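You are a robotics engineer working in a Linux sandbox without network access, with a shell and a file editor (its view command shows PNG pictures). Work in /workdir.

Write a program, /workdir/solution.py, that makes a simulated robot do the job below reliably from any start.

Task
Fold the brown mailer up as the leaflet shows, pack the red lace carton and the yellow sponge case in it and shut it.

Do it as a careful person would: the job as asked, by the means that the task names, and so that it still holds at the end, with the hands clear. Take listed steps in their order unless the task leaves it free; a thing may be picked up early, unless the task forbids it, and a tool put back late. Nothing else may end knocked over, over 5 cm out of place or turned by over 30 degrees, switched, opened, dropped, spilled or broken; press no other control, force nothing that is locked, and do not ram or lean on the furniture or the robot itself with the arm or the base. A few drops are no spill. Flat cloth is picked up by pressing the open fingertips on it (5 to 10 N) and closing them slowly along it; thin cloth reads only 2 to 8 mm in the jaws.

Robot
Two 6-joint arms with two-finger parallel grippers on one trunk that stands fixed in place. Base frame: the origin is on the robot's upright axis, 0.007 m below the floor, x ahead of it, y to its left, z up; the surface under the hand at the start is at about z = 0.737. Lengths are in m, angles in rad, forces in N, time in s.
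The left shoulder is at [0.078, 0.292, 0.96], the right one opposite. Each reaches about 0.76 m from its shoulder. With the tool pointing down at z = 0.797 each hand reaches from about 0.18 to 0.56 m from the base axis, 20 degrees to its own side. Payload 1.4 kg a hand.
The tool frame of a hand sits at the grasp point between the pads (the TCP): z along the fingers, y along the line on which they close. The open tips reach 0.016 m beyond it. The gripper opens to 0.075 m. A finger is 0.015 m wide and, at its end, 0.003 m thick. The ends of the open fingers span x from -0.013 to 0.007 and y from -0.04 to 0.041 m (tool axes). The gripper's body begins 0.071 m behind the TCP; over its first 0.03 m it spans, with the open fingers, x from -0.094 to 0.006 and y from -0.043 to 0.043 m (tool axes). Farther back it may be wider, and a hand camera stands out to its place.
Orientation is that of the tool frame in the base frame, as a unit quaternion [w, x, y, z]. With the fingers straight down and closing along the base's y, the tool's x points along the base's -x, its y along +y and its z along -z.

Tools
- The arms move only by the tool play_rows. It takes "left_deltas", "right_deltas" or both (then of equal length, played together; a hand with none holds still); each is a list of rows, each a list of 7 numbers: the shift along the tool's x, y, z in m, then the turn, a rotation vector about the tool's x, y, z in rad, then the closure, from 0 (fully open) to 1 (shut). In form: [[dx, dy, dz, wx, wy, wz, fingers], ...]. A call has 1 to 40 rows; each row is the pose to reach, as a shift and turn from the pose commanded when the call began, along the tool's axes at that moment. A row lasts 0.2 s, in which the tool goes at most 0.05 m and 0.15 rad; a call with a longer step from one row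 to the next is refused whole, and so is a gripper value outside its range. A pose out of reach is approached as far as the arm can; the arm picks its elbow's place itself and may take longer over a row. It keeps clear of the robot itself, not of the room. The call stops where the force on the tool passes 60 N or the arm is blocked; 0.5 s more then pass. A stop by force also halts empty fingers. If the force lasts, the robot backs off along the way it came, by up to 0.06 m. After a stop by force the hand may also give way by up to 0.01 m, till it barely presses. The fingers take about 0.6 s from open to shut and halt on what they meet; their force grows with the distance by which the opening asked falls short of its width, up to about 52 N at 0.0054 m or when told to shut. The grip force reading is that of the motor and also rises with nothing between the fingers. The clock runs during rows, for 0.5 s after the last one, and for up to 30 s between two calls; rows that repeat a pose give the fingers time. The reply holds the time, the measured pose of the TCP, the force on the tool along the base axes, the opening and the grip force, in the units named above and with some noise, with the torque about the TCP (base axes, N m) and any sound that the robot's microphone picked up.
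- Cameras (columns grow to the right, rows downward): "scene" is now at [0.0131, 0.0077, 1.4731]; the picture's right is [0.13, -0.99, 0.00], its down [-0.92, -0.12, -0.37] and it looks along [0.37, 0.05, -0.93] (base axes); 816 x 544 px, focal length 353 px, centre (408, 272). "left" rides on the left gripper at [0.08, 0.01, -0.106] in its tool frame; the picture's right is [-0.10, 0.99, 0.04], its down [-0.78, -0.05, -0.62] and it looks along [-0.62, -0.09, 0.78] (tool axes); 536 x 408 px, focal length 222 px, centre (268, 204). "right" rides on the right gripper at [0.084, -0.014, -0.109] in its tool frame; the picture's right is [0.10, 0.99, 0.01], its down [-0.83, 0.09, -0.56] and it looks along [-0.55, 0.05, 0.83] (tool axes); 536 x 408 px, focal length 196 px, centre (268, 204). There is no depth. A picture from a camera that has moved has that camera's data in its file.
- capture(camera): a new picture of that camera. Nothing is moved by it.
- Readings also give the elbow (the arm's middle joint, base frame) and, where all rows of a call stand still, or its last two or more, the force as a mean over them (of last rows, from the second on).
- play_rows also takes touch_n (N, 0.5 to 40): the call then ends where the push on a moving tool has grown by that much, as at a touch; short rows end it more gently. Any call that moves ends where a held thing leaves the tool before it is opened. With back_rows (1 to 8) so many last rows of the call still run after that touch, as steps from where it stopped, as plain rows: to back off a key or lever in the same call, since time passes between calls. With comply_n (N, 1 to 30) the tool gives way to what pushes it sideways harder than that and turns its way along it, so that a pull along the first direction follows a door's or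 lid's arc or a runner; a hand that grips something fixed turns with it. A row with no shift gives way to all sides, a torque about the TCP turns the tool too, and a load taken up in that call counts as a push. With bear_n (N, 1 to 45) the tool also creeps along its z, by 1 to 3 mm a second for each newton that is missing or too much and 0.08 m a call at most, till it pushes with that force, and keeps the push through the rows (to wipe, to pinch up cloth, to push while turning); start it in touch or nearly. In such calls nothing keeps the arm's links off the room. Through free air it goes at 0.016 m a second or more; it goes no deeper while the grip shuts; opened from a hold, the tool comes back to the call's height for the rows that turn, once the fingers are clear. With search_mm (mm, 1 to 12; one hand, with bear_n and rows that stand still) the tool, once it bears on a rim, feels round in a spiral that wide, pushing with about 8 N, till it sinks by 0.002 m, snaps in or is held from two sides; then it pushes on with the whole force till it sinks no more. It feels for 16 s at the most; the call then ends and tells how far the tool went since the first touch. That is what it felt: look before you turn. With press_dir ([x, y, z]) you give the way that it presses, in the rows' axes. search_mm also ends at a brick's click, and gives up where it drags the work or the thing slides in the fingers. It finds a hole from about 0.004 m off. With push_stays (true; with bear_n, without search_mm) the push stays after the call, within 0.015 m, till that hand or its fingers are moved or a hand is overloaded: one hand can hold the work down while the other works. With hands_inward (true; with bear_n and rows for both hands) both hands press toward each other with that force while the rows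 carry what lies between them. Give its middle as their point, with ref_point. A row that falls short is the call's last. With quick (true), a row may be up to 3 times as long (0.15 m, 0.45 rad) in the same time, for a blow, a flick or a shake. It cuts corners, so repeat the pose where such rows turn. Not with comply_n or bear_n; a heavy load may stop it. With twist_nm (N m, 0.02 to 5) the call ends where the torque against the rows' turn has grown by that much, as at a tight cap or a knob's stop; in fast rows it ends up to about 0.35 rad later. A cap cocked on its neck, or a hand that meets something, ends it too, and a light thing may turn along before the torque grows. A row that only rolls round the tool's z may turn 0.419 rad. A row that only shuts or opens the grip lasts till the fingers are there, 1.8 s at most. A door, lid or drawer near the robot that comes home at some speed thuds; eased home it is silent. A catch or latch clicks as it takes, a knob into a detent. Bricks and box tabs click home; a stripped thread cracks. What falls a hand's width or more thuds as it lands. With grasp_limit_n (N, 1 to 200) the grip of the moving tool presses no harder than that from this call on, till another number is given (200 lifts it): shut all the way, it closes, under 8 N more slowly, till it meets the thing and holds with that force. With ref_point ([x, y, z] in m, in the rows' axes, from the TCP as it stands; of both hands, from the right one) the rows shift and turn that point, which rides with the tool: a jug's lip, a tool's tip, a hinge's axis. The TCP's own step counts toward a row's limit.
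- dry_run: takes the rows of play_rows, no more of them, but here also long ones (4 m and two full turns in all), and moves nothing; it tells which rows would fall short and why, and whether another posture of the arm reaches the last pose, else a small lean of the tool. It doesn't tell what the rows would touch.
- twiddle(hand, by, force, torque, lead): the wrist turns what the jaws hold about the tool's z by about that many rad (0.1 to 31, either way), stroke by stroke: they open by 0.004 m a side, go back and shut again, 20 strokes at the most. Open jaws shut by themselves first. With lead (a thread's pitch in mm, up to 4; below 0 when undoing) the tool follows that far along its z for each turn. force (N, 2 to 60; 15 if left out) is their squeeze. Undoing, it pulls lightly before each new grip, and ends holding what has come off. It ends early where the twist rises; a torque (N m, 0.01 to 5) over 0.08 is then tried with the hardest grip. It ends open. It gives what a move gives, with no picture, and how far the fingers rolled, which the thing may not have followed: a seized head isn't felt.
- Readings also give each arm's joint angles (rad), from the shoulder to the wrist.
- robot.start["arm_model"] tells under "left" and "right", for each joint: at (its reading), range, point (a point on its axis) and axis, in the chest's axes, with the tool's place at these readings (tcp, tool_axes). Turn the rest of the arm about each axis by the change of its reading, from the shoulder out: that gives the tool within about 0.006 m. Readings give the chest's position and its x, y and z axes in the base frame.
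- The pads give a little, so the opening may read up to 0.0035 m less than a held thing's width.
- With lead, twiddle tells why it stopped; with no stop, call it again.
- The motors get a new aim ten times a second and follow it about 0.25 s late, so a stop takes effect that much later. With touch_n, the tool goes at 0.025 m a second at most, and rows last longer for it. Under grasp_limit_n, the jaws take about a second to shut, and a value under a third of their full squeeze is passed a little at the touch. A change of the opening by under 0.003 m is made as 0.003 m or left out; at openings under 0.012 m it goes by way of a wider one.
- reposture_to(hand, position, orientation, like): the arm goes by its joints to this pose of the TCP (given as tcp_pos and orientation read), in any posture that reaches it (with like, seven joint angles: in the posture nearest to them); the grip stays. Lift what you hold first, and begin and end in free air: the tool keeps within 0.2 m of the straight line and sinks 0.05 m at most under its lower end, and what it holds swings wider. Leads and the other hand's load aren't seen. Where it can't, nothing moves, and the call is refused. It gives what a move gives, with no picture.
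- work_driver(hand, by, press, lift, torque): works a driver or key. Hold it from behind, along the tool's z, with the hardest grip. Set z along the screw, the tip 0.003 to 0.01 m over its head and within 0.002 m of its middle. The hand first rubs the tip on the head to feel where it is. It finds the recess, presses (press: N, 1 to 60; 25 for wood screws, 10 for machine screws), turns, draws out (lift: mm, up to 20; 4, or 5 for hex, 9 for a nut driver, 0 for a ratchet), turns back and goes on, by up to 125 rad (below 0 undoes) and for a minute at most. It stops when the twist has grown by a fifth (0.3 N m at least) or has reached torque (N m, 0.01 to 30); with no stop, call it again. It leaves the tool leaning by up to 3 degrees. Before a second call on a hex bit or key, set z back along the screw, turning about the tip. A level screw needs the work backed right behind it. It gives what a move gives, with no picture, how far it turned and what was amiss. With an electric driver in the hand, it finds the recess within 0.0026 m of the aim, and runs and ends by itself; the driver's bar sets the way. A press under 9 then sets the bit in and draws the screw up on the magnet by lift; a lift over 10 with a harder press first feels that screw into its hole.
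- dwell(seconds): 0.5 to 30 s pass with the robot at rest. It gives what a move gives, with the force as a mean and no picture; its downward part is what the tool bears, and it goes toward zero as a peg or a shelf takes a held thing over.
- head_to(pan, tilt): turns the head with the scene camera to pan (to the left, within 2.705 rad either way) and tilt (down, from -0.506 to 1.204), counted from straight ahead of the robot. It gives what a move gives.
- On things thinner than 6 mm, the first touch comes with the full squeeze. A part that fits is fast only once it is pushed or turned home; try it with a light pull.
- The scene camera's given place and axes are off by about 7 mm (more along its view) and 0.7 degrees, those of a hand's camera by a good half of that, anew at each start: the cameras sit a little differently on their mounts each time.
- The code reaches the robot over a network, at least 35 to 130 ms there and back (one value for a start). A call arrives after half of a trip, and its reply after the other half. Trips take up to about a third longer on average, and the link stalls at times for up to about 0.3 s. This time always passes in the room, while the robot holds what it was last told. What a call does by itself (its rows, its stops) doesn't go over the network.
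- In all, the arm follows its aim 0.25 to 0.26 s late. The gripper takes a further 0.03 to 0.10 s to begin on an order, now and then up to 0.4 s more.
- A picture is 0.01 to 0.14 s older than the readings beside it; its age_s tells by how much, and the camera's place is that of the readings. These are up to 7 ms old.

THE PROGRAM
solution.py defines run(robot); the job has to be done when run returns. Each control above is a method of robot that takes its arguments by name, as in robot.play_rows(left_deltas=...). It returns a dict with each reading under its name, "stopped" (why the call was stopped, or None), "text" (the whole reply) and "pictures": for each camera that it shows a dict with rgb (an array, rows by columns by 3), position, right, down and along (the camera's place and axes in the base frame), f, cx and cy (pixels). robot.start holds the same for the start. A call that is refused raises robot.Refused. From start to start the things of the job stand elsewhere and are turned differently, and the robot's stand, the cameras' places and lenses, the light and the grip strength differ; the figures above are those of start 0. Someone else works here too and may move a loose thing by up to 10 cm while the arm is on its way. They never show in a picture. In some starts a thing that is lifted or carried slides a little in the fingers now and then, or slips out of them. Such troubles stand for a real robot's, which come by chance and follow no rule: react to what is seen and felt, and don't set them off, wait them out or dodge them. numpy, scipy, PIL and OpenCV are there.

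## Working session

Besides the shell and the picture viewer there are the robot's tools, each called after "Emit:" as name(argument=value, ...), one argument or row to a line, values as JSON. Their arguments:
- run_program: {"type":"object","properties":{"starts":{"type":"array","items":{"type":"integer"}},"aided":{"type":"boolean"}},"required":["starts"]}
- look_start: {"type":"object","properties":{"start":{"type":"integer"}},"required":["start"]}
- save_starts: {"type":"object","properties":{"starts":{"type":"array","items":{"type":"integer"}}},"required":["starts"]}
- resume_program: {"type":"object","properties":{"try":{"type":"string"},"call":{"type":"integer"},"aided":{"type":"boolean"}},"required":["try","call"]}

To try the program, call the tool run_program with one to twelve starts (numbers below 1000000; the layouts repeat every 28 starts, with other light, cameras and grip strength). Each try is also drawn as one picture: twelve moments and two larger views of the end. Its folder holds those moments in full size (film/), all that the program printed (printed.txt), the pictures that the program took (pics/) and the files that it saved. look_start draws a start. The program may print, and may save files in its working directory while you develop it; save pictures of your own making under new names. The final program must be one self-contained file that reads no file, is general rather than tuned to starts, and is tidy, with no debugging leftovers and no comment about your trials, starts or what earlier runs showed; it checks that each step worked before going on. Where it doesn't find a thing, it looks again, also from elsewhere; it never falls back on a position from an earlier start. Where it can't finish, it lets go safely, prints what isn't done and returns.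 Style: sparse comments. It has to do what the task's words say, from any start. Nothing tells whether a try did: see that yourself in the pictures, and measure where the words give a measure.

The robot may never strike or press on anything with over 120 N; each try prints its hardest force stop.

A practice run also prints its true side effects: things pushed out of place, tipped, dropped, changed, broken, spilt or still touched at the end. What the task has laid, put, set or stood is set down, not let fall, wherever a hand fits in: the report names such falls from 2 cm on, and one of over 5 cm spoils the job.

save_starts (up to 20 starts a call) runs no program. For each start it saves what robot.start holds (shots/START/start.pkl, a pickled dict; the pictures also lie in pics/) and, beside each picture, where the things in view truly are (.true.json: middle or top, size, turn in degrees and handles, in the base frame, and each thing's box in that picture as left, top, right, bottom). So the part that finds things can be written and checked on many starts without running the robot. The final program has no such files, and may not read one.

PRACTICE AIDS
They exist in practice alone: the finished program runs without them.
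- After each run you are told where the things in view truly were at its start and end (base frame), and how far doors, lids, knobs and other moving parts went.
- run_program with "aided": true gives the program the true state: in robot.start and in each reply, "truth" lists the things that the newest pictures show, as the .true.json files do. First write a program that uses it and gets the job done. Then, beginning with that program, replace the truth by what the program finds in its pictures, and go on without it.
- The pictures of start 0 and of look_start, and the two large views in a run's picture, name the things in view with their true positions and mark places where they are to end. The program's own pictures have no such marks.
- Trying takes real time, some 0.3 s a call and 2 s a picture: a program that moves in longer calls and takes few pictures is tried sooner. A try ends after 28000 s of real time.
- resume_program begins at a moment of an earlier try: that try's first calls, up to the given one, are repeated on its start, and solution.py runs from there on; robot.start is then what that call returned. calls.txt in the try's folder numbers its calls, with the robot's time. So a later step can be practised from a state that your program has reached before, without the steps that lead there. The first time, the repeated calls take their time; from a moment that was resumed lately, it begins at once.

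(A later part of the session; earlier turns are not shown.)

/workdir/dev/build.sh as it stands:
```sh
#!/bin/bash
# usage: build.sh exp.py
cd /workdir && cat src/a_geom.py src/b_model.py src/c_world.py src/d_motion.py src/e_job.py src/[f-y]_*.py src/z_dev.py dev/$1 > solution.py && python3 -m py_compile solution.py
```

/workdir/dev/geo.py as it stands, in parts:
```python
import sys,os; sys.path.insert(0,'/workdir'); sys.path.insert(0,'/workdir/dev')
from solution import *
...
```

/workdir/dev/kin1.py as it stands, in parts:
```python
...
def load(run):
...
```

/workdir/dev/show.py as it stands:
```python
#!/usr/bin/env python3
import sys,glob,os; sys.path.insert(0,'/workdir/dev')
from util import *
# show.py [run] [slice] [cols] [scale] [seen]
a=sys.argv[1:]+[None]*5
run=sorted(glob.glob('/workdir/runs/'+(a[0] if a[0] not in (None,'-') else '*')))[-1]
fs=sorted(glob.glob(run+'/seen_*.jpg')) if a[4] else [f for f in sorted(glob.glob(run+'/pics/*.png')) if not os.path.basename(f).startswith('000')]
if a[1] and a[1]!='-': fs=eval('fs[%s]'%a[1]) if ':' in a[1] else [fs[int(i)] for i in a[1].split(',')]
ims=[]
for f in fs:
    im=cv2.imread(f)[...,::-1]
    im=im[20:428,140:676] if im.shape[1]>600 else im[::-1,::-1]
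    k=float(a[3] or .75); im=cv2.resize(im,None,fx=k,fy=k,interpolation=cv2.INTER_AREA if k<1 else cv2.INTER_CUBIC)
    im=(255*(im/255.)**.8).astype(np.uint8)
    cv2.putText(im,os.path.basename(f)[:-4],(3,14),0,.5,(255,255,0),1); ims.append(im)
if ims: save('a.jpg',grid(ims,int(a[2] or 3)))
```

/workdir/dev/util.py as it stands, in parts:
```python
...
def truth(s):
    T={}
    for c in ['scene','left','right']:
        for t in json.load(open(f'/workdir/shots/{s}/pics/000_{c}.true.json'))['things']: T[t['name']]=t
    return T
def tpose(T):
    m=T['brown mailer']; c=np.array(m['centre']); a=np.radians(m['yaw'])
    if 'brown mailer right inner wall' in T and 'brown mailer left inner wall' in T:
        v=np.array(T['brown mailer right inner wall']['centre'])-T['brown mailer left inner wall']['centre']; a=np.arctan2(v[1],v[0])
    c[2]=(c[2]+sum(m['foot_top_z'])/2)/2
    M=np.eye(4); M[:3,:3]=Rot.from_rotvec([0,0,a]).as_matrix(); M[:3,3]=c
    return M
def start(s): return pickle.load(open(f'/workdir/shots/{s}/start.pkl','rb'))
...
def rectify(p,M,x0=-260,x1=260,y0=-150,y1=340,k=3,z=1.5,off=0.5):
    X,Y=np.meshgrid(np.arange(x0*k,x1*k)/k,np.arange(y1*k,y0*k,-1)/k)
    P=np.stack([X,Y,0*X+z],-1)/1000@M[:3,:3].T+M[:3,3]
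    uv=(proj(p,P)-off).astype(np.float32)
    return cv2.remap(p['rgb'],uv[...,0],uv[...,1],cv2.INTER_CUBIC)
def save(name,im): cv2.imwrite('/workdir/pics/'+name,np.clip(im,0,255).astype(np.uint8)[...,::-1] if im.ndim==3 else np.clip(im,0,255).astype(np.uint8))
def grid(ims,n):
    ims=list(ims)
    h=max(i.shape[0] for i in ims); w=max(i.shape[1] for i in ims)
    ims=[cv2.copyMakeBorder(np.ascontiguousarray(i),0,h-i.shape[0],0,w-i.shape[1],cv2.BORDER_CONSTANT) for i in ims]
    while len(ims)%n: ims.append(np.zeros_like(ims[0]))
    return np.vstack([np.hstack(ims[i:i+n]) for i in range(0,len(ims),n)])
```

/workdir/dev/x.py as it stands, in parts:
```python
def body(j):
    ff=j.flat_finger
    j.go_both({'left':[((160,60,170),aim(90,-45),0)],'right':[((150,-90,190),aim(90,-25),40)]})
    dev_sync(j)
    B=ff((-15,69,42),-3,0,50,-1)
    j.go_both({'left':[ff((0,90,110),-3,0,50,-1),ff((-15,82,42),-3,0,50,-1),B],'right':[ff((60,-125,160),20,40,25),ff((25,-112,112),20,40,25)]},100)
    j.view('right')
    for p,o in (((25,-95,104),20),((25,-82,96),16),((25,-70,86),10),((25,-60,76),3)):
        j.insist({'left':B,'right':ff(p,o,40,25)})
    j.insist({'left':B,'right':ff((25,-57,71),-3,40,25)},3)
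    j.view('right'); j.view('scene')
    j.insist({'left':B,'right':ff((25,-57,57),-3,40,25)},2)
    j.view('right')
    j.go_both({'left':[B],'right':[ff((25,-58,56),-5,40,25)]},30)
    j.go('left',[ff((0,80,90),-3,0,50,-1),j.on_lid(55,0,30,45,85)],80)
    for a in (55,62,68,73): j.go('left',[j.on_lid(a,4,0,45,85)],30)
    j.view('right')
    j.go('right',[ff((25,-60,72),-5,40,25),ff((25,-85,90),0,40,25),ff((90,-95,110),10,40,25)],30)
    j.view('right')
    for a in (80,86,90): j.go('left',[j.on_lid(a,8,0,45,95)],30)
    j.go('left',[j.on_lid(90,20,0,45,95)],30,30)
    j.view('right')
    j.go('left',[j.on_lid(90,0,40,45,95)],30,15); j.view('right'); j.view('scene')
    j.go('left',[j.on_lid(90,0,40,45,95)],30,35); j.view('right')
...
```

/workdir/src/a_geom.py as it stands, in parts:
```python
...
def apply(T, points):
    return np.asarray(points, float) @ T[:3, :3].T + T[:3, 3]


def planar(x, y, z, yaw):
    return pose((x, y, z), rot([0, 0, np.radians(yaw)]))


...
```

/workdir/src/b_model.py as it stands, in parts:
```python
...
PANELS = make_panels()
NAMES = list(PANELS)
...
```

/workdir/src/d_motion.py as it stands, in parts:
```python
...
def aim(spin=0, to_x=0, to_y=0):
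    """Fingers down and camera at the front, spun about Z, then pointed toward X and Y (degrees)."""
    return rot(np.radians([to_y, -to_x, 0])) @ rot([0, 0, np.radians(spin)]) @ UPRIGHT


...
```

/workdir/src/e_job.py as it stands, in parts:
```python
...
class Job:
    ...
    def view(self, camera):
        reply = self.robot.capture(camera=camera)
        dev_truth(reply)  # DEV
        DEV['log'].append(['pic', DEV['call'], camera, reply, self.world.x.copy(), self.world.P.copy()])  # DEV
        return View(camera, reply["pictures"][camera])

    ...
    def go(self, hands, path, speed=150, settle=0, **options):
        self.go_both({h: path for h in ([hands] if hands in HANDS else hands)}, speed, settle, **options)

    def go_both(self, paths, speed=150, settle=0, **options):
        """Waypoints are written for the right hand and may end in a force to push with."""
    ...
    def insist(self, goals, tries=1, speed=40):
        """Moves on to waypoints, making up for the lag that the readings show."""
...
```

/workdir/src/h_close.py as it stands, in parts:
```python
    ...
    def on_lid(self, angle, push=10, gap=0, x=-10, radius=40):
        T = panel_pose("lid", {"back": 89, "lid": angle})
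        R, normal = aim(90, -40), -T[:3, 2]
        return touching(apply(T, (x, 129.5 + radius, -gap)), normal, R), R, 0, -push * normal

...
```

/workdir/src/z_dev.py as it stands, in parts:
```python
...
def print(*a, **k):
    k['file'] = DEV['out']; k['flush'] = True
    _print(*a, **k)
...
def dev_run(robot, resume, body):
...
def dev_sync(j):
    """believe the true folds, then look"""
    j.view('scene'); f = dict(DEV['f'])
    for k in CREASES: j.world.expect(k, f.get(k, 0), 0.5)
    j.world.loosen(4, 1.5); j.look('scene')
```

Emit:
resume_program(
  try="050_start13",
  call=273,
  aided=true,
)

```text
start 13: the program ran to its end; ended at 589 s after 3 calls; force stops 0; side effects: lace carton broken; picture: runs/051_start13/film.png
truly, at the start (base frame, m): brown mailer middle [0.386, 0.013, 0.733], turned -95.0 degrees; red lace carton middle [0.41, 0.41, 0.741], turned 165.0 degrees; brown mailer inside top [0.39, 0.013, 0.735], turned -95.0 degrees; yellow sponge case middle [0.406, -0.316, 0.741], turned -24.0 degrees; brown mailer right front ear middle [0.278, -0.113, 0.733], turned to -0.0 degrees (shut 90.0, open 0.0); brown mailer left wall top middle [0.402, 0.187, 0.733], turned to 0.0 degrees (shut 90.0, open 0.0); brown mailer left outer wall middle [0.399, 0.152, 0.733], turned to 0.0 degrees (shut 90.0, open 0.0); brown mailer left front ear middle [0.302, 0.156, 0.733], turned to -0.0 degrees (shut 90.0, open 0.0); brown mailer right outer wall middle [0.374, -0.126, 0.733], turned to 0.0 degrees (shut 90.0, open 0.0); brown mailer left inner wall middle [0.405, 0.221, 0.733], turned to 0.0 degrees (shut 90.0, open 0.0); brown mailer right wall top middle [0.371, -0.161, 0.733], turned to 0.0 degrees (shut 90.0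, open 0.0); brown mailer right inner wall middle [0.368, -0.195, 0.733], turned to 0.0 degrees (shut 90.0, open 0.0); brown mailer front wall middle [0.289, 0.022, 0.733], turned to 0.0 degrees (shut 90.0, open 0.0); brown mailer left back ear middle [0.495, 0.139, 0.733], turned to 0.0 degrees (shut 90.0, open 0.0); brown mailer right back ear middle [0.471, -0.13, 0.733], turned to 0.0 degrees (shut 90.0, open 0.0); brown mailer back wall middle [0.484, 0.004, 0.733], turned to -0.0 degrees (shut 90.0, open 0.0)
truly, at the end (base frame, m): brown mailer middle [0.422, 0.009, 0.733], turned -90.0 degrees; red lace carton middle [0.418, 0.047, 0.744], turned 90.0 degrees; brown mailer inside top [0.426, 0.009, 0.735], turned -90.0 degrees; yellow sponge case middle [0.429, -0.048, 0.744], turned -3.0 degrees; brown mailer left lid wing middle [0.419, 0.106, 0.814], turned to 88.1 degrees (shut 90.0, open 0.0); brown mailer left wall top middle [0.422, 0.114, 0.796], turned to 91.1 degrees (shut 90.0, open 0.0); brown mailer left outer wall middle [0.422, 0.117, 0.765], turned to 89.6 degrees (shut 90.0, open 0.0); brown mailer right lid wing middle [0.419, -0.089, 0.814], turned to 88.4 degrees (shut 90.0, open 0.0); brown mailer tuck flap middle [0.353, 0.009, 0.861], turned to 51.2 degrees (shut 90.0, open 0.0); brown mailer right wall top middle [0.422, -0.097, 0.796], turned to 89.1 degrees (shut 90.0, open 0.0); brown mailer lid middle [0.433, 0.009, 0.833], turned to 54.6 degrees (shut 90.0, open 0.0); brown mailer right outer wall middle [0.422, -0.1, 0.765], turned to 89.6 degrees (shut 90.0, open 0.0); brown mailer right inner wall middle [0.422, -0.093, 0.765], turned to 90.2 degrees (shut 90.0, open 0.0); brown mailer back wall middle [0.488, 0.009, 0.765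], turned to 91.1 degrees (shut 90.0, open 0.0); brown mailer front wall middle [0.355, 0.009, 0.765], turned to 90.1 degrees (shut 90.0, open 0.0); lace stud middle [0.692, 0.282, 0.749], turned -91.0 degrees
truly, parts that move: brown mailer right front ear turns from 90 (shut) to 0 (open) degrees: -0 at the start, -0 to -0 on the way, -0 at the end; brown mailer left wall top turns from 90 (shut) to 0 (open) degrees: 0 at the start, 0 to 91.1 on the way, 91.1 at the end; brown mailer left outer wall turns from 90 (shut) to 0 (open) degrees: 0 at the start, 0 to 89.6 on the way, 89.6 at the end; brown mailer left front ear turns from 90 (shut) to 0 (open) degrees: -0 at the start, -0 to -0 on the way, -0 at the end; brown mailer right outer wall turns from 90 (shut) to 0 (open) degrees: 0 at the start, 0 to 89.6 on the way, 89.6 at the end; brown mailer left inner wall turns from 90 (shut) to 0 (open) degrees: 0 at the start, 0 to 88.3 on the way, 88.3 at the end; brown mailer right wall top turns from 90 (shut) to 0 (open) degrees: 0 at the start, 0 to 89.2 on the way, 89.1 at the end; brown mailer right inner wall turns from 90 (shut) to 0 (open) degrees: 0 at the start, 0 to 90.2 on the way, 90.2 at the end
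```

```bash
cd /workdir; dev/log; python3 dev/show.py - - 4 .6
```

```text
/workdir/runs/051_start13
#274 t589 | L [-162,62,170] e[-2,2,0] F[1,-8,0] w0 | R [149,-92,194] e[-1,-2,4] F[2,-4,-1] w40 BOX[0.422,0.009,0.733] -90.0 0 
  TRUE [0.422, 0.009, 0.733] -90.0 tilt 0 front=90 back=91 lid=55 tuck=51 Lwing=88 Louter=90 Ltop=91 Rwing=88 Router=90 Rtop=89 Rinner=90
  TRUE [0.422, 0.009, 0.733] -90.0 tilt 0 front=90 back=91 lid=55 tuck=51 Lwing=88 Louter=90 Ltop=91 Rwing=88 Router=90 Rtop=89 Rinner=90
  seen 1 scene 283 of 327 [418.8  11.7 734.6 -89.6] front=90 back=91 lid=54 tuck=51 Lfe=90 Lbe=90 Lwing=88 Louter=89 Ltop=91 Linner=88 Rfe=90 Rbe=90 Rwing=88 Router=89 Rtop=89 Rinner=90
Traceback (most recent call last):
  File "solution.py", line 900, in dev_run
    body(job)
  File "solution.py", line 927, in body
    j.go_both({'left':[ff((0,90,110),-3,0,50,-1),ff((-15,82,42),-3,0,50,-1),B],'right':[ff((60,-125,160),20,40,25),ff((25,-112,112),20,40,25)]},100)
  File "solution.py", line 588, in go_both
    self.arms.move(np.eye(4), tracks, speed, settle, **options)
  File "solution.py", line 525, in move
    rows = {h: [(self.world.command_for(h, T @ inv(TIP)), opening)
  File "solution.py", line 331, in command_for
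    T = nudged(T, between(self.true_tcp(hand, T), wanted))
  File "solution.py", line 325, in true_tcp
    raise Failed(f"a pose is out of the {hand} arm's reach")
<run_path>.Failed: a pose is out of the left arm's reach
```

View /workdir/pics/a.jpg

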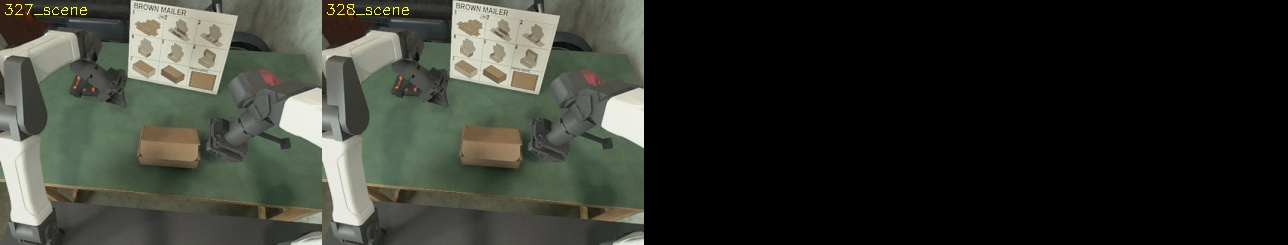

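```bash
cd /workdir && sed -i 's/B=ff((-15,69,42),-3,0,50,-1)/B=ff((-5,71,45),5,0,58,-1)/; s/ff((0,90,110),-3,0,50,-1),ff((-15,82,42),-3,0,50,-1)/ff((40,85,100),5,0,58,-1),ff((0,81,45),5,0,58,-1)/; s/ff((0,80,90),-3,0,50,-1)/ff((30,78,90),5,0,58,-1)/' dev/x.py && dev/build.sh x.py && python3 dev/fake.py
```

```text
fake ok, 51 s
```

Emit:
resume_program(
  try="050_start13",
  call=273,
  aided=true,
)

```text
start 13: the program ran to its end; ended at 640 s after 36 calls; force stops 0; side effects: lace carton broken; mailer lid is still touched; picture: runs/052_start13/film.png
truly, at the start (base frame, m): brown mailer middle [0.386, 0.013, 0.733], turned -95.0 degrees; red lace carton middle [0.41, 0.41, 0.741], turned 165.0 degrees; brown mailer inside top [0.39, 0.013, 0.735], turned -95.0 degrees; yellow sponge case middle [0.406, -0.316, 0.741], turned -24.0 degrees; brown mailer right front ear middle [0.278, -0.113, 0.733], turned to -0.0 degrees (shut 90.0, open 0.0); brown mailer left wall top middle [0.402, 0.187, 0.733], turned to 0.0 degrees (shut 90.0, open 0.0); brown mailer left outer wall middle [0.399, 0.152, 0.733], turned to 0.0 degrees (shut 90.0, open 0.0); brown mailer left front ear middle [0.302, 0.156, 0.733], turned to -0.0 degrees (shut 90.0, open 0.0); brown mailer right outer wall middle [0.374, -0.126, 0.733], turned to 0.0 degrees (shut 90.0, open 0.0); brown mailer left inner wall middle [0.405, 0.221, 0.733], turned to 0.0 degrees (shut 90.0, open 0.0); brown mailer right wall top middle [0.371, -0.161, 0.733], turned to 0.0 degrees (shut 90.0, open 0.0); brown mailer right inner wall middle [0.368, -0.195, 0.733], turned to 0.0 degrees (shut 90.0, open 0.0); brown mailer front wall middle [0.289, 0.022, 0.733], turned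 to 0.0 degrees (shut 90.0, open 0.0); brown mailer left back ear middle [0.495, 0.139, 0.733], turned to 0.0 degrees (shut 90.0, open 0.0); brown mailer right back ear middle [0.471, -0.13, 0.733], turned to 0.0 degrees (shut 90.0, open 0.0); brown mailer back wall middle [0.484, 0.004, 0.733], turned to -0.0 degrees (shut 90.0, open 0.0)
truly, at the end (base frame, m): brown mailer middle [0.428, 0.01, 0.733], turned -85.0 degrees; red lace carton middle [0.421, 0.048, 0.744], turned 94.0 degrees; brown mailer inside top [0.432, 0.01, 0.735], turned -85.0 degrees; yellow sponge case middle [0.439, -0.047, 0.744], turned 1.0 degrees; brown mailer left lid wing middle [0.415, 0.106, 0.8], turned to 88.5 degrees (shut 90.0, open 0.0); brown mailer lid middle [0.433, 0.01, 0.821], turned to 66.0 degrees (shut 90.0, open 0.0); brown mailer left wall top middle [0.42, 0.114, 0.796], turned to 91.0 degrees (shut 90.0, open 0.0); brown mailer tuck flap middle [0.348, 0.003, 0.835], turned to 46.1 degrees (shut 90.0, open 0.0); brown mailer left outer wall middle [0.419, 0.118, 0.765], turned to 89.6 degrees (shut 90.0, open 0.0); brown mailer front wall middle [0.362, 0.004, 0.765], turned to 90.8 degrees (shut 90.0, open 0.0); brown mailer back wall middle [0.494, 0.015, 0.765], turned to 91.2 degrees (shut 90.0, open 0.0); brown mailer right lid wing middle [0.431, -0.088, 0.8], turned to 88.5 degrees (shut 90.0, open 0.0); brown mailer right wall top middle [0.436, -0.095, 0.796], turned to 89.1 degrees (shut 90.0, open 0.0); brown mailer right outer wall middle [0.437, -0.099, 0.765], turned to 89.6 degrees (shut 90.0, open 0.0)
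truly, parts that move: brown mailer right front ear turns from 90 (shut) to 0 (open) degrees: -0 at the start, -0 to 89.6 on the way, 89.6 at the end; brown mailer left wall top turns from 90 (shut) to 0 (open) degrees: 0 at the start, 0 to 91.1 on the way, 91 at the end; brown mailer left outer wall turns from 90 (shut) to 0 (open) degrees: 0 at the start, 0 to 89.6 on the way, 89.6 at the end; brown mailer left front ear turns from 90 (shut) to 0 (open) degrees: -0 at the start, -0 to -0 on the way, -0 at the end; brown mailer right outer wall turns from 90 (shut) to 0 (open) degrees: 0 at the start, 0 to 89.6 on the way, 89.6 at the end; brown mailer left inner wall turns from 90 (shut) to 0 (open) degrees: 0 at the start, 0 to 88.3 on the way, 88.3 at the end; brown mailer right wall top turns from 90 (shut) to 0 (open) degrees: 0 at the start, 0 to 89.1 on the way, 89.1 at the end; brown mailer right inner wall turns from 90 (shut) to 0 (open) degrees: 0 at the start, 0 to 0 on the way, 0 at the end
```

```bash
cd /workdir; dev/log; python3 dev/show.py - 2: 4 .6
```

```text
/workdir/runs/052_start13
#274 t589 | L [-162,62,170] e[-2,2,0] F[1,-8,0] w0 | R [149,-92,193] e[-1,-2,3] F[1,-4,-2] w40 BOX[0.421,0.009,0.733] -90.0 0 
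  TRUE [0.421, 0.009, 0.733] -90.0 tilt 0 front=90 back=91 lid=55 tuck=51 Lwing=88 Louter=90 Ltop=91 Rwing=88 Router=90 Rtop=89
  TRUE [0.421, 0.009, 0.733] -90.0 tilt 0 front=90 back=91 lid=55 tuck=51 Lwing=88 Louter=90 Ltop=91 Rwing=88 Router=90 Rtop=89
  seen 1 scene 287 of 329 [418.6  11.9 734.6 -89.8] front=90 back=91 lid=54 tuck=51 Lfe=90 Lbe=90 Lwing=88 Louter=90 Ltop=91 Linner=88 Rfe=90 Rbe=90 Rwing=88 Router=89 Rtop=89 Rinner=90
#277 t592 | L [3,76,41] e[-1,1,-1] F[1,8,-3] w0 | R [25,-137,117] e[-1,-2,4] F[2,0,1] w40 
  TRUE [0.421, 0.009, 0.733] -90.0 tilt 0 front=90 back=91 lid=55 tuck=51 Lwing=88 Louter=90 Ltop=91 Rfe=90 Rwing=88 Router=90 Rtop=89
#279 t594 | L [4,74,43] e[0,2,0] F[-1,-6,0] w0 | R [28,-120,105] e[1,-4,4] F[2,-5,2] w40 BOX[0.422,0.009,0.733] -90.0 0 tuck=52
#280 t595 | L [5,76,44] e[1,3,2] F[1,7,-2] w0 | R [28,-111,95] e[3,-9,3] F[2,-4,1] w40 BOX[0.425,0.009,0.733] -90.0 0 tuck=64
#281 t596 | L [5,78,42] e[2,7,2] F[2,5,0] w0 | R [27,-96,81] e[5,-12,1] F[1,-1,3] w40 BOX[0.426,0.01,0.733] -89.0 0 lid=53 tuck=82
#282 t597 | L [5,78,42] e[3,11,2] F[2,7,0] w0 | R [27,-83,68] e[6,-13,-1] F[1,-3,3] w40 BOX[0.427,0.01,0.733] -89.0 0 tuck=96
#283 t598 | L [3,77,43] e[2,14,3] F[1,11,0] w0 | R [26,-79,61] e[7,-13,-3] F[-3,3,-2] w40 BOX[0.427,0.011,0.733] -89.0 0 lid=55 tuck=99
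#284 t599 | L [3,76,43] e[2,16,4] F[0,9,2] w0 | R [26,-79,62] e[7,-13,-4] F[1,-3,-2] w40 BOX[0.426,0.011,0.733] -88.0 0 
#285 t600 | L [3,76,43] e[1,18,5] F[0,9,1] w0 | R [26,-79,62] e[8,-12,-4] F[2,-2,-1] w40 
  TRUE [0.426, 0.011, 0.733] -88.0 tilt 0 front=90 back=91 lid=54 tuck=99 Lwing=88 Louter=90 Ltop=91 Linner=88 Rfe=90 Rwing=88 Router=90 Rtop=89
  TRUE [0.426, 0.011, 0.733] -88.0 tilt 0 front=90 back=91 lid=54 tuck=99 Lwing=88 Louter=90 Ltop=91 Linner=88 Rfe=90 Rwing=88 Router=90 Rtop=89
#288 t601 | L [4,76,42] e[1,19,5] F[-2,7,4] w0 | R [27,-77,57] e[9,-11,4] F[7,-11,22] w39 front=91 tuck=101
#289 t602 | L [4,76,42] e[1,21,5] F[-2,10,3] w0 | R [28,-78,52] e[11,-10,7] F[9,-15,34] w39 
  TRUE [0.426, 0.011, 0.733] -88.0 tilt 0 front=91 back=91 lid=55 tuck=101 Lwing=88 Louter=90 Ltop=91 Linner=88 Rfe=90 Rwing=88 Router=90 Rtop=89
#291 t603 | L [2,78,43] e[-2,4,1] F[-2,-8,1] w0 | R [27,-77,56] e[1,2,9] F[1,-6,17] w40 tuck=98
#292 t606 | L [-48,22,143] e[-1,1,1] F[1,6,0] w0 
#293 t608 | L [-47,2,117] e[3,8,4] F[0,4,1] w0 
#294 t609 | L [-43,6,113] e[7,17,8] F[0,7,4] w0 
#295 t610 | L [-42,9,109] e[9,24,12] F[-1,3,8] w0 
#296 t611 | L [-40,12,106] e[11,29,15] F[-1,2,9] w0 back=90
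  TRUE [0.426, 0.011, 0.733] -88.0 tilt 0 front=91 back=90 lid=56 tuck=98 Lwing=88 Louter=90 Ltop=91 Linner=88 Rfe=90 Rwing=88 Router=90 Rtop=89
#298 t616 | l [-46,-7,96] e[5,10,6] F[-1,0,3] w0 | R [91,-119,110] e[0,-1,3] F[2,-3,0] w40 BOX[0.429,0.009,0.733] -86.0 0 lid=70 tuck=46
  TRUE [0.429, 0.009, 0.733] -86.0 tilt 0 front=91 back=91 lid=70 tuck=46 Lwing=89 Louter=90 Ltop=91 Linner=88 Rwing=89 Router=90 Rtop=89
#300 t617 | L [-52,-26,81] e[3,7,3] F[2,4,-1] w0 BOX[0.428,0.01,0.733] -85.0 0 lid=82
#301 t618 | L [-52,-27,73] e[3,6,4] F[-2,-1,5] w0 lid=87
#302 t619 | L [-52,-28,72] e[4,4,9] F[-6,0,15] w0 tuck=45
#303 t626 | L [-53,-28,69] e[15,10,18] F[-5,-1,24] w0 BOX[0.428,0.009,0.733] -85.0 0 tuck=34
  TRUE [0.428, 0.009, 0.733] -85.0 tilt 0 front=91 back=91 lid=87 tuck=34 Lwing=89 Louter=90 Ltop=91 Linner=88 Rwing=89 Router=90 Rtop=89
#305 t632 | L [-47,-23,111] e[0,3,0] F[1,0,-2] w0 BOX[0.428,0.01,0.733] -85.0 0 lid=66 tuck=46
  TRUE [0.428, 0.01, 0.733] -85.0 tilt 0 front=91 back=91 lid=66 tuck=46 Lwing=88 Louter=90 Ltop=91 Linner=88 Rwing=88 Router=90 Rtop=89
  TRUE [0.428, 0.01, 0.733] -85.0 tilt 0 front=91 back=91 lid=66 tuck=46 Lwing=88 Louter=90 Ltop=91 Rwing=88 Router=90 Rtop=89
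#308 t640 | L [-47,-23,111] e[0,3,0] F[-1,0,-2] w0 
  TRUE [0.428, 0.01, 0.733] -85.0 tilt 0 front=91 back=91 lid=66 tuck=46 Lwing=88 Louter=90 Ltop=91 Rwing=88 Router=90 Rtop=89
```

View /workdir/pics/a.jpg

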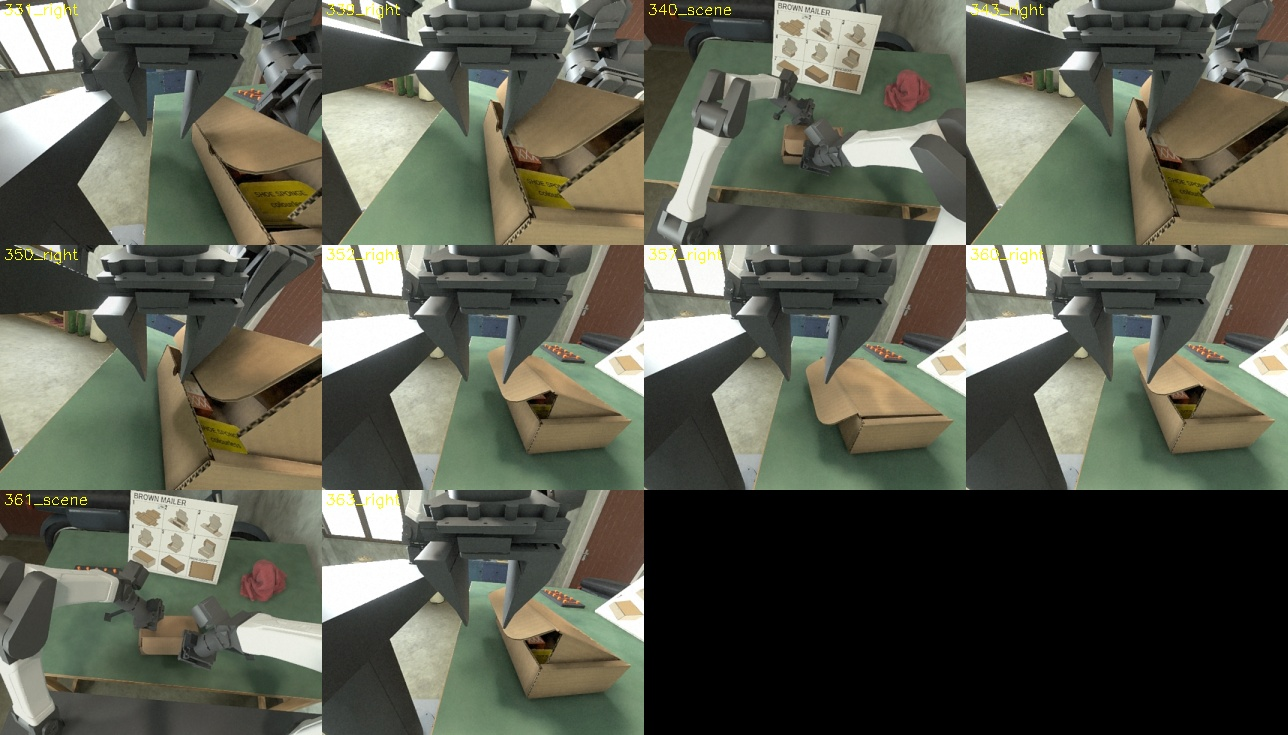

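```bash
cd /workdir && cat > dev/x.py <<'EOF'
def body(j):
    ff=j.flat_finger
    j.go_both({'left':[((160,60,170),aim(90,-45),0)],'right':[((150,-90,190),aim(90,-25),40)]})
    dev_sync(j)
    B=ff((-5,71,45),5,0,58,-1)
    j.go_both({'left':[ff((40,85,100),5,0,58,-1),ff((0,81,45),5,0,58,-1),B],'right':[ff((60,-125,160),20,40,25),ff((25,-112,114),20,40,25)]},100)
    for p,o in (((25,-95,107),20),((25,-82,99),16),((25,-70,90),10),((25,-58,80),3)):
        j.insist({'left':B,'right':ff(p,o,40,25)})
    j.insist({'left':B,'right':ff((25,-49,73),0,40,25)},2)
    j.insist({'left':B,'right':ff((25,-49,57),0,40,25)})
    j.insist({'left':B,'right':ff((25,-49,45),0,40,25)})
    j.insist({'left':B,'right':ff((25,-49,36),0,40,25)})
    j.view('right')
    j.go_both({'left':[B],'right':[ff((25,-49,33),0,40,25)]},30)
    j.go('left',[ff((30,78,90),5,0,58,-1),j.on_lid(68,0,30,45,85)],80)
    for a in (68,73): j.go('left',[j.on_lid(a,6,0,45,85)],30)
    j.view('right')
    for p in ((25,-51,45),(25,-54,57),(25,-59,70),(25,-85,90),(90,-95,110)): j.go('right',[ff(p,-3,40,25)],30)
    j.view('right')
    for a in (80,86,90): j.go('left',[j.on_lid(a,6,0,45,95)],30)
    j.go('left',[j.on_lid(90,12,0,45,95)],30,30)
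    j.view('right')
    j.go('left',[j.on_lid(90,0,40,45,95)],30,15); j.view('right'); j.view('scene')
    j.go('left',[j.on_lid(90,0,40,45,95)],30,35); j.view('right')
def run(robot): dev_run(robot, ('050_start13',273), body)
EOF
dev/build.sh x.py && python3 dev/fake.py
```

```text
call 290 {'hands': 9}
call 292 {'hands': 9}
call 293 {'hands': 10}
call 294 {'hands': 9}
fake ok, 54 s
```

Emit:
resume_program(
  try="050_start13",
  call=273,
  aided=true,
)

```text
start 13: the program ran to its end; ended at 641 s after 35 calls; force stops 0; side effects: lace carton broken; picture: runs/053_start13/film.png
truly, at the start (base frame, m): brown mailer middle [0.386, 0.013, 0.733], turned -95.0 degrees; red lace carton middle [0.41, 0.41, 0.741], turned 165.0 degrees; brown mailer inside top [0.39, 0.013, 0.735], turned -95.0 degrees; yellow sponge case middle [0.406, -0.316, 0.741], turned -24.0 degrees; brown mailer right front ear middle [0.278, -0.113, 0.733], turned to -0.0 degrees (shut 90.0, open 0.0); brown mailer left wall top middle [0.402, 0.187, 0.733], turned to 0.0 degrees (shut 90.0, open 0.0); brown mailer left outer wall middle [0.399, 0.152, 0.733], turned to 0.0 degrees (shut 90.0, open 0.0); brown mailer left front ear middle [0.302, 0.156, 0.733], turned to -0.0 degrees (shut 90.0, open 0.0); brown mailer right outer wall middle [0.374, -0.126, 0.733], turned to 0.0 degrees (shut 90.0, open 0.0); brown mailer left inner wall middle [0.405, 0.221, 0.733], turned to 0.0 degrees (shut 90.0, open 0.0); brown mailer right wall top middle [0.371, -0.161, 0.733], turned to 0.0 degrees (shut 90.0, open 0.0); brown mailer right inner wall middle [0.368, -0.195, 0.733], turned to 0.0 degrees (shut 90.0, open 0.0); brown mailer front wall middle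 [0.289, 0.022, 0.733], turned to 0.0 degrees (shut 90.0, open 0.0); brown mailer left back ear middle [0.495, 0.139, 0.733], turned to 0.0 degrees (shut 90.0, open 0.0); brown mailer right back ear middle [0.471, -0.13, 0.733], turned to 0.0 degrees (shut 90.0, open 0.0); brown mailer back wall middle [0.484, 0.004, 0.733], turned to -0.0 degrees (shut 90.0, open 0.0)
truly, at the end (base frame, m): brown mailer left wall top middle [0.419, 0.114, 0.796], turned to 90.7 degrees (shut 90.0, open 0.0); brown mailer lid middle [0.422, 0.009, 0.794], turned to 91.5 degrees (shut 90.0, open 0.0); brown mailer left lid wing middle [0.419, 0.106, 0.77], turned to 89.1 degrees (shut 90.0, open 0.0); brown mailer left inner wall middle [0.419, 0.11, 0.765], turned to 88.6 degrees (shut 90.0, open 0.0); brown mailer left outer wall middle [0.419, 0.117, 0.765], turned to 89.6 degrees (shut 90.0, open 0.0); brown mailer tuck flap middle [0.357, 0.008, 0.764], turned to 88.1 degrees (shut 90.0, open 0.0); brown mailer front wall middle [0.354, 0.008, 0.765], turned to 89.2 degrees (shut 90.0, open 0.0); brown mailer back wall middle [0.487, 0.01, 0.765], turned to 90.6 degrees (shut 90.0, open 0.0); brown mailer right wall top middle [0.422, -0.097, 0.796], turned to 88.7 degrees (shut 90.0, open 0.0); brown mailer right lid wing middle [0.422, -0.089, 0.77], turned to 89.1 degrees (shut 90.0, open 0.0); brown mailer right outer wall middle [0.422, -0.1, 0.765], turned to 89.6 degrees (shut 90.0, open 0.0)
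truly, parts that move: brown mailer right front ear turns from 90 (shut) to 0 (open) degrees: -0 at the start, -0 to 89.6 on the way, 89.6 at the end; brown mailer left wall top turns from 90 (shut) to 0 (open) degrees: 0 at the start, 0 to 91.1 on the way, 90.7 at the end; brown mailer left outer wall turns from 90 (shut) to 0 (open) degrees: 0 at the start, 0 to 89.6 on the way, 89.6 at the end; brown mailer left front ear turns from 90 (shut) to 0 (open) degrees: -0 at the start, -0 to -0 on the way, -0 at the end; brown mailer right outer wall turns from 90 (shut) to 0 (open) degrees: 0 at the start, 0 to 89.6 on the way, 89.6 at the end; brown mailer left inner wall turns from 90 (shut) to 0 (open) degrees: 0 at the start, 0 to 88.6 on the way, 88.6 at the end; brown mailer right wall top turns from 90 (shut) to 0 (open) degrees: 0 at the start, 0 to 89.1 on the way, 88.7 at the end; brown mailer right inner wall turns from 90 (shut) to 0 (open) degrees: 0 at the start, 0 to 90.6 on the way, 90.6 at the end
```

```bash
cd /workdir; dev/log | grep -v TRUE; python3 dev/show.py - 2: 4 .6
```

```text
/workdir/runs/053_start13
#274 t589 | L [-162,62,170] e[-2,2,0] F[1,-8,0] w0 | R [149,-92,194] e[-1,-2,4] F[2,-4,-1] w40 BOX[0.422,0.009,0.733] -90.0 0 
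  seen 1 scene 287 of 328 [418.8  11.6 734.6 -89.6] front=90 back=91 lid=54 tuck=51 Lfe=90 Lbe=90 Lwing=88 Louter=89 Ltop=91 Linner=88 Rfe=90 Rbe=90 Rwing=88 Router=89 Rtop=89 Rinner=90
#277 t592 | L [3,76,41] e[-1,2,-1] F[1,10,-3] w0 | R [25,-138,118] e[-1,-2,3] F[3,-1,0] w40 
#278 t594 | L [5,74,43] e[0,2,0] F[1,5,-1] w0 | R [28,-120,109] e[1,-4,4] F[1,-3,0] w40 
#279 t595 | L [4,76,43] e[0,3,1] F[2,6,0] w0 | R [27,-111,98] e[3,-10,3] F[2,-4,1] w40 BOX[0.424,0.009,0.733] -90.0 0 tuck=64
#280 t596 | L [5,78,42] e[1,7,1] F[1,3,0] w0 | R [27,-96,85] e[4,-12,1] F[0,-1,2] w40 BOX[0.426,0.01,0.733] -89.0 0 lid=53 tuck=82
#281 t597 | L [5,78,43] e[2,10,2] F[1,8,0] w0 | R [27,-82,73] e[6,-14,0] F[1,-3,2] w40 BOX[0.427,0.01,0.733] -89.0 0 tuck=96
#282 t598 | L [5,77,43] e[3,14,3] F[1,9,0] w0 | R [27,-72,64] e[7,-14,-2] F[0,-1,2] w40 lid=54 tuck=107
#283 t599 | L [5,77,43] e[4,16,4] F[0,9,2] w0 | R [27,-71,65] e[8,-15,-3] F[4,-5,0] w40 
#284 t600 | L [4,75,43] e[3,17,5] F[1,9,2] w0 | R [26,-70,52] e[8,-14,-1] F[2,-3,3] w40 BOX[0.426,0.011,0.733] -89.0 0 lid=59 tuck=112
#285 t601 | L [4,77,43] e[4,20,6] F[0,6,4] w0 | R [27,-72,39] e[9,-15,-1] F[3,-6,7] w39 BOX[0.426,0.011,0.733] -88.0 0 front=88 back=89 lid=67 tuck=108
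#286 t602 | L [4,80,43] e[4,27,7] F[-1,11,5] w0 | R [27,-73,29] e[10,-16,-1] F[5,-9,8] w39 front=86 back=86 lid=75 tuck=102
#288 t603 | L [3,79,43] e[-1,5,1] F[-2,-8,1] w0 | R [24,-73,29] e[-1,-2,3] F[-3,3,-2] w40 BOX[0.425,0.01,0.733] -88.0 0 back=87 lid=73 tuck=106
#289 t606 | L [-47,4,130] e[0,0,1] F[2,7,0] w0 BOX[0.425,0.011,0.733] -88.0 0 front=87
#290 t608 | L [-50,-12,100] e[3,5,5] F[-1,1,4] w0 BOX[0.425,0.01,0.733] -88.0 0 
#291 t609 | L [-48,-11,96] e[5,8,8] F[-1,1,10] w0 front=86 lid=74 tuck=105
#293 t610 | l [-47,-12,96] e[6,7,8] F[-1,0,6] w0 | R [26,-79,36] e[1,-6,-1] F[-3,3,-5] w40 BOX[0.42,0.008,0.733] -90.0 0 front=87
#294 t611 | R [26,-81,49] e[1,-5,0] F[0,-1,-3] w40 front=88 back=89 tuck=104
#295 t612 | l [-48,-13,95] e[6,7,6] F[-2,0,4] w0 | R [26,-83,64] e[0,-3,2] F[-1,2,-2] w40 BOX[0.421,0.008,0.733] -89.0 0 tuck=98
#296 t614 | R [25,-109,85] e[-1,-2,3] F[-2,3,-1] w40 
#297 t617 | R [91,-118,105] e[0,-1,3] F[-4,2,0] w40 
#299 t618 | L [-48,-21,85] e[6,10,4] F[0,4,0] w0 lid=81 tuck=96
#300 t620 | L [-48,-22,77] e[5,9,6] F[0,4,3] w0 lid=86 tuck=93
#301 t621 | L [-48,-23,70] e[5,8,6] F[-1,1,4] w0 back=90 lid=90 tuck=90
#302 t628 | L [-51,-24,66] e[8,10,8] F[-1,-1,6] w0 front=89 lid=92 tuck=88
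front=89 back=91 lid=92 tuck=88 Lwing=89 Louter=90 Ltop=91 Linner=89 Rwing=89 Router=90 Rtop=89
#304 t633 | L [-47,-24,110] e[1,2,-1] F[-1,-1,-1] w0 
front=89 back=91 lid=92 tuck=88 Lwing=89 Louter=90 Ltop=91 Linner=89 Rwing=89 Router=90 Rtop=89
front=89 back=91 lid=92 tuck=88 Lwing=89 Louter=90 Ltop=91 Linner=89 Rwing=89 Router=90 Rtop=89
#307 t641 | L [-47,-24,110] e[1,2,-1] F[-1,0,-2] w0 
front=89 back=91 lid=92 tuck=88 Lwing=89 Louter=90 Ltop=91 Linner=89 Rwing=89 Router=90 Rtop=89
```

View /workdir/pics/a.jpg

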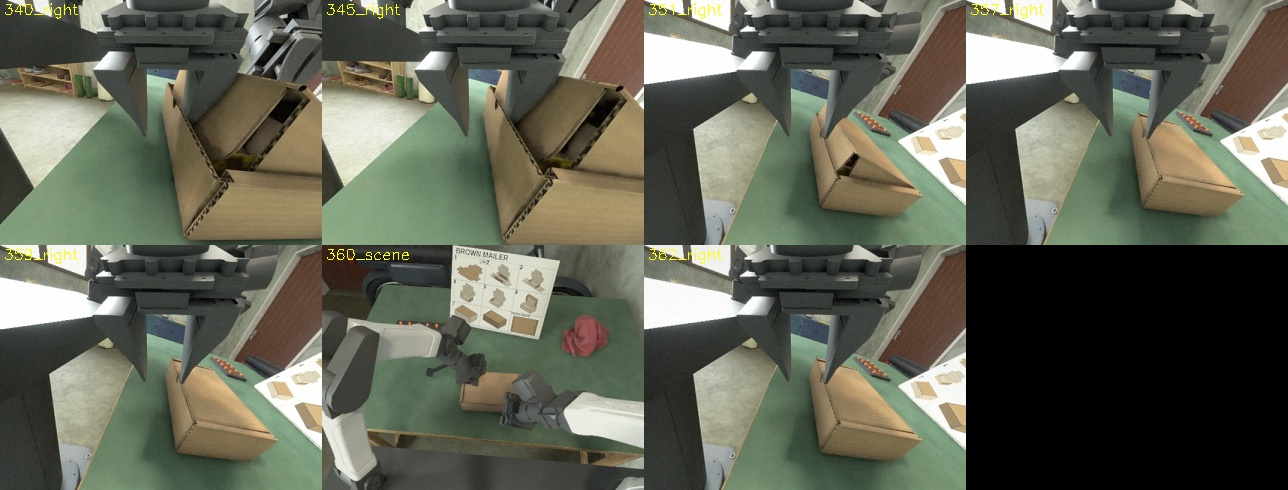

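```bash
cd /workdir && cp dev/x.py dev/x_tuck.py && cat dev/util.py && ls shots | tr '\n' ' ' && ls shots/3/pics && python3 -c "
import json
t=json.load(open('shots/3/pics/000_scene.true.json'))
for x in (t if isinstance(t,list) else t.values()): 
    if 'mailer ' not in str(x)[:40]: print(x)
"
```

```text
import json,pickle,numpy as np,cv2,glob
from scipy.spatial.transform import Rotation as Rot
np.set_printoptions(precision=3,suppress=True,linewidth=200)
def truth(s):
    T={}
    for c in ['scene','left','right']:
        for t in json.load(open(f'/workdir/shots/{s}/pics/000_{c}.true.json'))['things']: T[t['name']]=t
    return T
def tpose(T):
    m=T['brown mailer']; c=np.array(m['centre']); a=np.radians(m['yaw'])
    if 'brown mailer right inner wall' in T and 'brown mailer left inner wall' in T:
        v=np.array(T['brown mailer right inner wall']['centre'])-T['brown mailer left inner wall']['centre']; a=np.arctan2(v[1],v[0])
    c[2]=(c[2]+sum(m['foot_top_z'])/2)/2
    M=np.eye(4); M[:3,:3]=Rot.from_rotvec([0,0,a]).as_matrix(); M[:3,3]=c
    return M
def start(s): return pickle.load(open(f'/workdir/shots/{s}/start.pkl','rb'))
def loadpic(path):
    d=json.load(open(path.replace('.png','.json')))
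    for k in ('position','right','down','along'): d[k]=np.array(d[k])
    d['rgb']=cv2.imread(path)[:,:,::-1].copy()
    return d
def proj(p,P):
    d=P-p['position']
    z=d@p['along']
    return np.stack([p['cx']+p['f']*(d@p['right'])/z,p['cy']+p['f']*(d@p['down'])/z],-1)
def rectify(p,M,x0=-260,x1=260,y0=-150,y1=340,k=3,z=1.5,off=0.5):
    X,Y=np.meshgrid(np.arange(x0*k,x1*k)/k,np.arange(y1*k,y0*k,-1)/k)
    P=np.stack([X,Y,0*X+z],-1)/1000@M[:3,:3].T+M[:3,3]
    uv=(proj(p,P)-off).astype(np.float32)
    return cv2.remap(p['rgb'],uv[...,0],uv[...,1],cv2.INTER_CUBIC)
def save(name,im): cv2.imwrite('/workdir/pics/'+name,np.clip(im,0,255).astype(np.uint8)[...,::-1] if im.ndim==3 else np.clip(im,0,255).astype(np.uint8))
def grid(ims,n):
    ims=list(ims)
    h=max(i.shape[0] for i in ims); w=max(i.shape[1] for i in ims)
    ims=[cv2.copyMakeBorder(np.ascontiguousarray(i),0,h-i.shape[0],0,w-i.shape[1],cv2.BORDER_CONSTANT) for i in ims]
    while len(ims)%n: ims.append(np.zeros_like(ims[0]))
    return np.vstack([np.hstack(ims[i:i+n]) for i in range(0,len(ims),n)])
0 1 10 11 12 13 14 15 16 17 18 19 2 20 21 22 23 24 25 26 27 3 4 5 6 7 8 9 000_left.json
000_left.png
000_left.true.json
000_right.json
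000_right.png
000_right.true.json
000_scene.json
000_scene.png
000_scene.true.json
0.0
[{'name': 'brown mailer', 'centre': [0.34, -0.049, 0.731], 'size': [0.216, 0.133, 0.003], 'yaw': -82.0, 'tilt': 0, 'foot_top_z': [0.73, 0.733], 'box': [345, 248, 438, 318]}, {'name': 'red lace carton', 'centre': [0.35, 0.299, 0.739], 'size': [0.11, 0.046, 0.018], 'yaw': -67.0, 'tilt': 0, 'foot_top_z': [0.73, 0.748], 'box': [230, 283, 280, 323]}, {'name': 'brown mailer inside', 'top': [0.344, -0.049, 0.733], 'size': [0.172, 0.106], 'yaw': -82.0}, {'name': 'yellow sponge case', 'centre': [0.362, -0.417, 0.739], 'size': [0.096, 0.048, 0.018], 'yaw': -63.0, 'tilt': 0, 'foot_top_z': [0.73, 0.748], 'box': [501, 233, 535, 263]}, {'name': 'brown mailer right front ear', 'centre': [0.264, -0.197, 0.731], 'handles': [[0.271, -0.22, 0.731]], 'moves': 'turns', 'axis': [-0.99, -0.15, 0.0], 'pivot': [0.257, -0.167, 0.731], 'now': -0.0, 'shut_open': [90.0, 0.0], 'box': [438, 284, 466, 311]}, {'name': 'brown mailer left front ear', 'centre': [0.224, 0.07, 0.731], 'handles': [[0.225, 0.095, 0.731]], 'moves': 'turns', 'axis': [0.99, 0.15, 0.0], 'pivot': [0.227, 0.04, 0.731], 'now': -0.0, 'shut_open': [90.0, 0.0], 'box': [337, 318, 368, 344]}, {'name': 'brown mailer left outer wall', 'centre': [0.319, 0.089, 0.731], 'moves': 'turns', 'axis': [0.99, 0.15, 0.0], 'pivot': [0.324, 0.058, 0.731], 'now': 0.0, 'shut_open': [90.0, 0.0], 'box': [321, 273, 359, 327]}, {'name': 'brown mailer right outer wall', 'centre': [0.36, -0.188, 0.731], 'moves': 'turns', 'axis': [-0.99, -0.15, 0.0], 'pivot': [0.356, -0.156, 0.731], 'now': 0.0, 'shut_open': [90.0, 0.0], 'box': [419, 241, 460, 290]}, {'name': 'brown mailer left wall top', 'centre': [0.314, 0.124, 0.731], 'moves': 'turns', 'axis': [0.99, 0.15, 0.0], 'pivot': [0.315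, 0.12, 0.731], 'now': 0.0, 'shut_open': [90.0, 0.0], 'box': [320, 281, 334, 326]}, {'name': 'brown mailer right wall top', 'centre': [0.365, -0.222, 0.731], 'moves': 'turns', 'axis': [-0.99, -0.15, 0.0], 'pivot': [0.365, -0.219, 0.731], 'now': 0.0, 'shut_open': [90.0, 0.0], 'box': [441, 242, 461, 281]}, {'name': 'brown mailer front wall', 'centre': [0.243, -0.064, 0.731], 'moves': 'turns', 'axis': [-0.15, 0.99, 0.0], 'pivot': [0.274, -0.059, 0.731], 'now': 0.0, 'shut_open': [90.0, 0.0], 'box': [360, 290, 447, 340]}, {'name': 'brown mailer right inner wall', 'centre': [0.37, -0.256, 0.731], 'handles': [[0.374, -0.279, 0.731]], 'moves': 'turns', 'axis': [-0.99, -0.15, 0.0], 'pivot': [0.366, -0.225, 0.731], 'now': 0.0, 'shut_open': [90.0, 0.0], 'box': [443, 236, 481, 280]}, {'name': 'brown mailer left inner wall', 'centre': [0.309, 0.158, 0.731], 'handles': [[0.306, 0.181, 0.731]], 'moves': 'turns', 'axis': [0.99, 0.15, 0.0], 'pivot': [0.314, 0.127, 0.731], 'now': 0.0, 'shut_open': [90.0, 0.0], 'box': [297, 282, 332, 334]}, {'name': 'brown mailer left back ear', 'centre': [0.416, 0.098, 0.731], 'handles': [[0.408, 0.122, 0.731]], 'moves': 'turns', 'axis': [0.99, 0.15, 0.0], 'pivot': [0.422, 0.069, 0.731], 'now': 0.0, 'shut_open': [90.0, 0.0], 'box': [322, 255, 345, 276]}, {'name': 'brown mailer right back ear', 'centre': [0.455, -0.168, 0.731], 'handles': [[0.455, -0.193, 0.731]], 'moves': 'turns', 'axis': [-0.99, -0.15, 0.0], 'pivot': [0.453, -0.139, 0.731], 'now': 0.0, 'shut_open': [90.0, 0.0], 'box': [410, 228, 438, 248]}, {'name': 'brown mailer back wall', 'centre': [0.437, -0.035, 0.731], 'moves': 'turns', 'axis': [0.15, -0.99, 0.0], 'pivot': [0.406, -0.039, 0.731], 'now': -0.0, 'shut_open': [90.0, 0.0], 'box': [340, 231, 418, 272]}]
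```

```bash
cd /workdir && cat > /tmp/lay.py <<'EOF'
import sys; sys.path.insert(0,'/workdir/dev')
from geo import *
ims=[]; k=.2
for s in range(28):
    T=util.truth(s); M=util.tpose(T); p=util.start(s)['pictures']['scene']
    A=planar(0,0,M[2,3],-90)
    im=util.rectify(p,A,-560,560,80,1000,k=.6); im=cv2.resize(im,None,fx=1/3,fy=1/3,interpolation=cv2.INTER_AREA)
    im=(255*(im/255.)**.7).astype(np.uint8)
    B=M.copy(); B[:3,3]*=1000
    for Bx,c in ((B,(255,255,0)),(planar(378,0,0,-90),(0,255,255))):
        m=np.zeros(im.shape[:2],np.uint8)
        for n in NAMES:
            w=apply(Bx,PANELS[n][3]); cv2.fillPoly(m,[np.round(np.c_[(560-w[:,1])*k,(1000-w[:,0])*k]).astype(np.int32)],1)
        cv2.drawContours(im,cv2.findContours(m,0,1)[0],-1,c,1)
    cv2.putText(im,'%d: %.0f %.0f %.0f'%(s,B[0,3],B[1,3],T['brown mailer']['yaw']+90),(2,180),0,.45,(255,255,255),1); ims.append(im)
util.save('a.png',util.grid(ims,7))
EOF
python3 /tmp/lay.py
```

```text
(no output)
```

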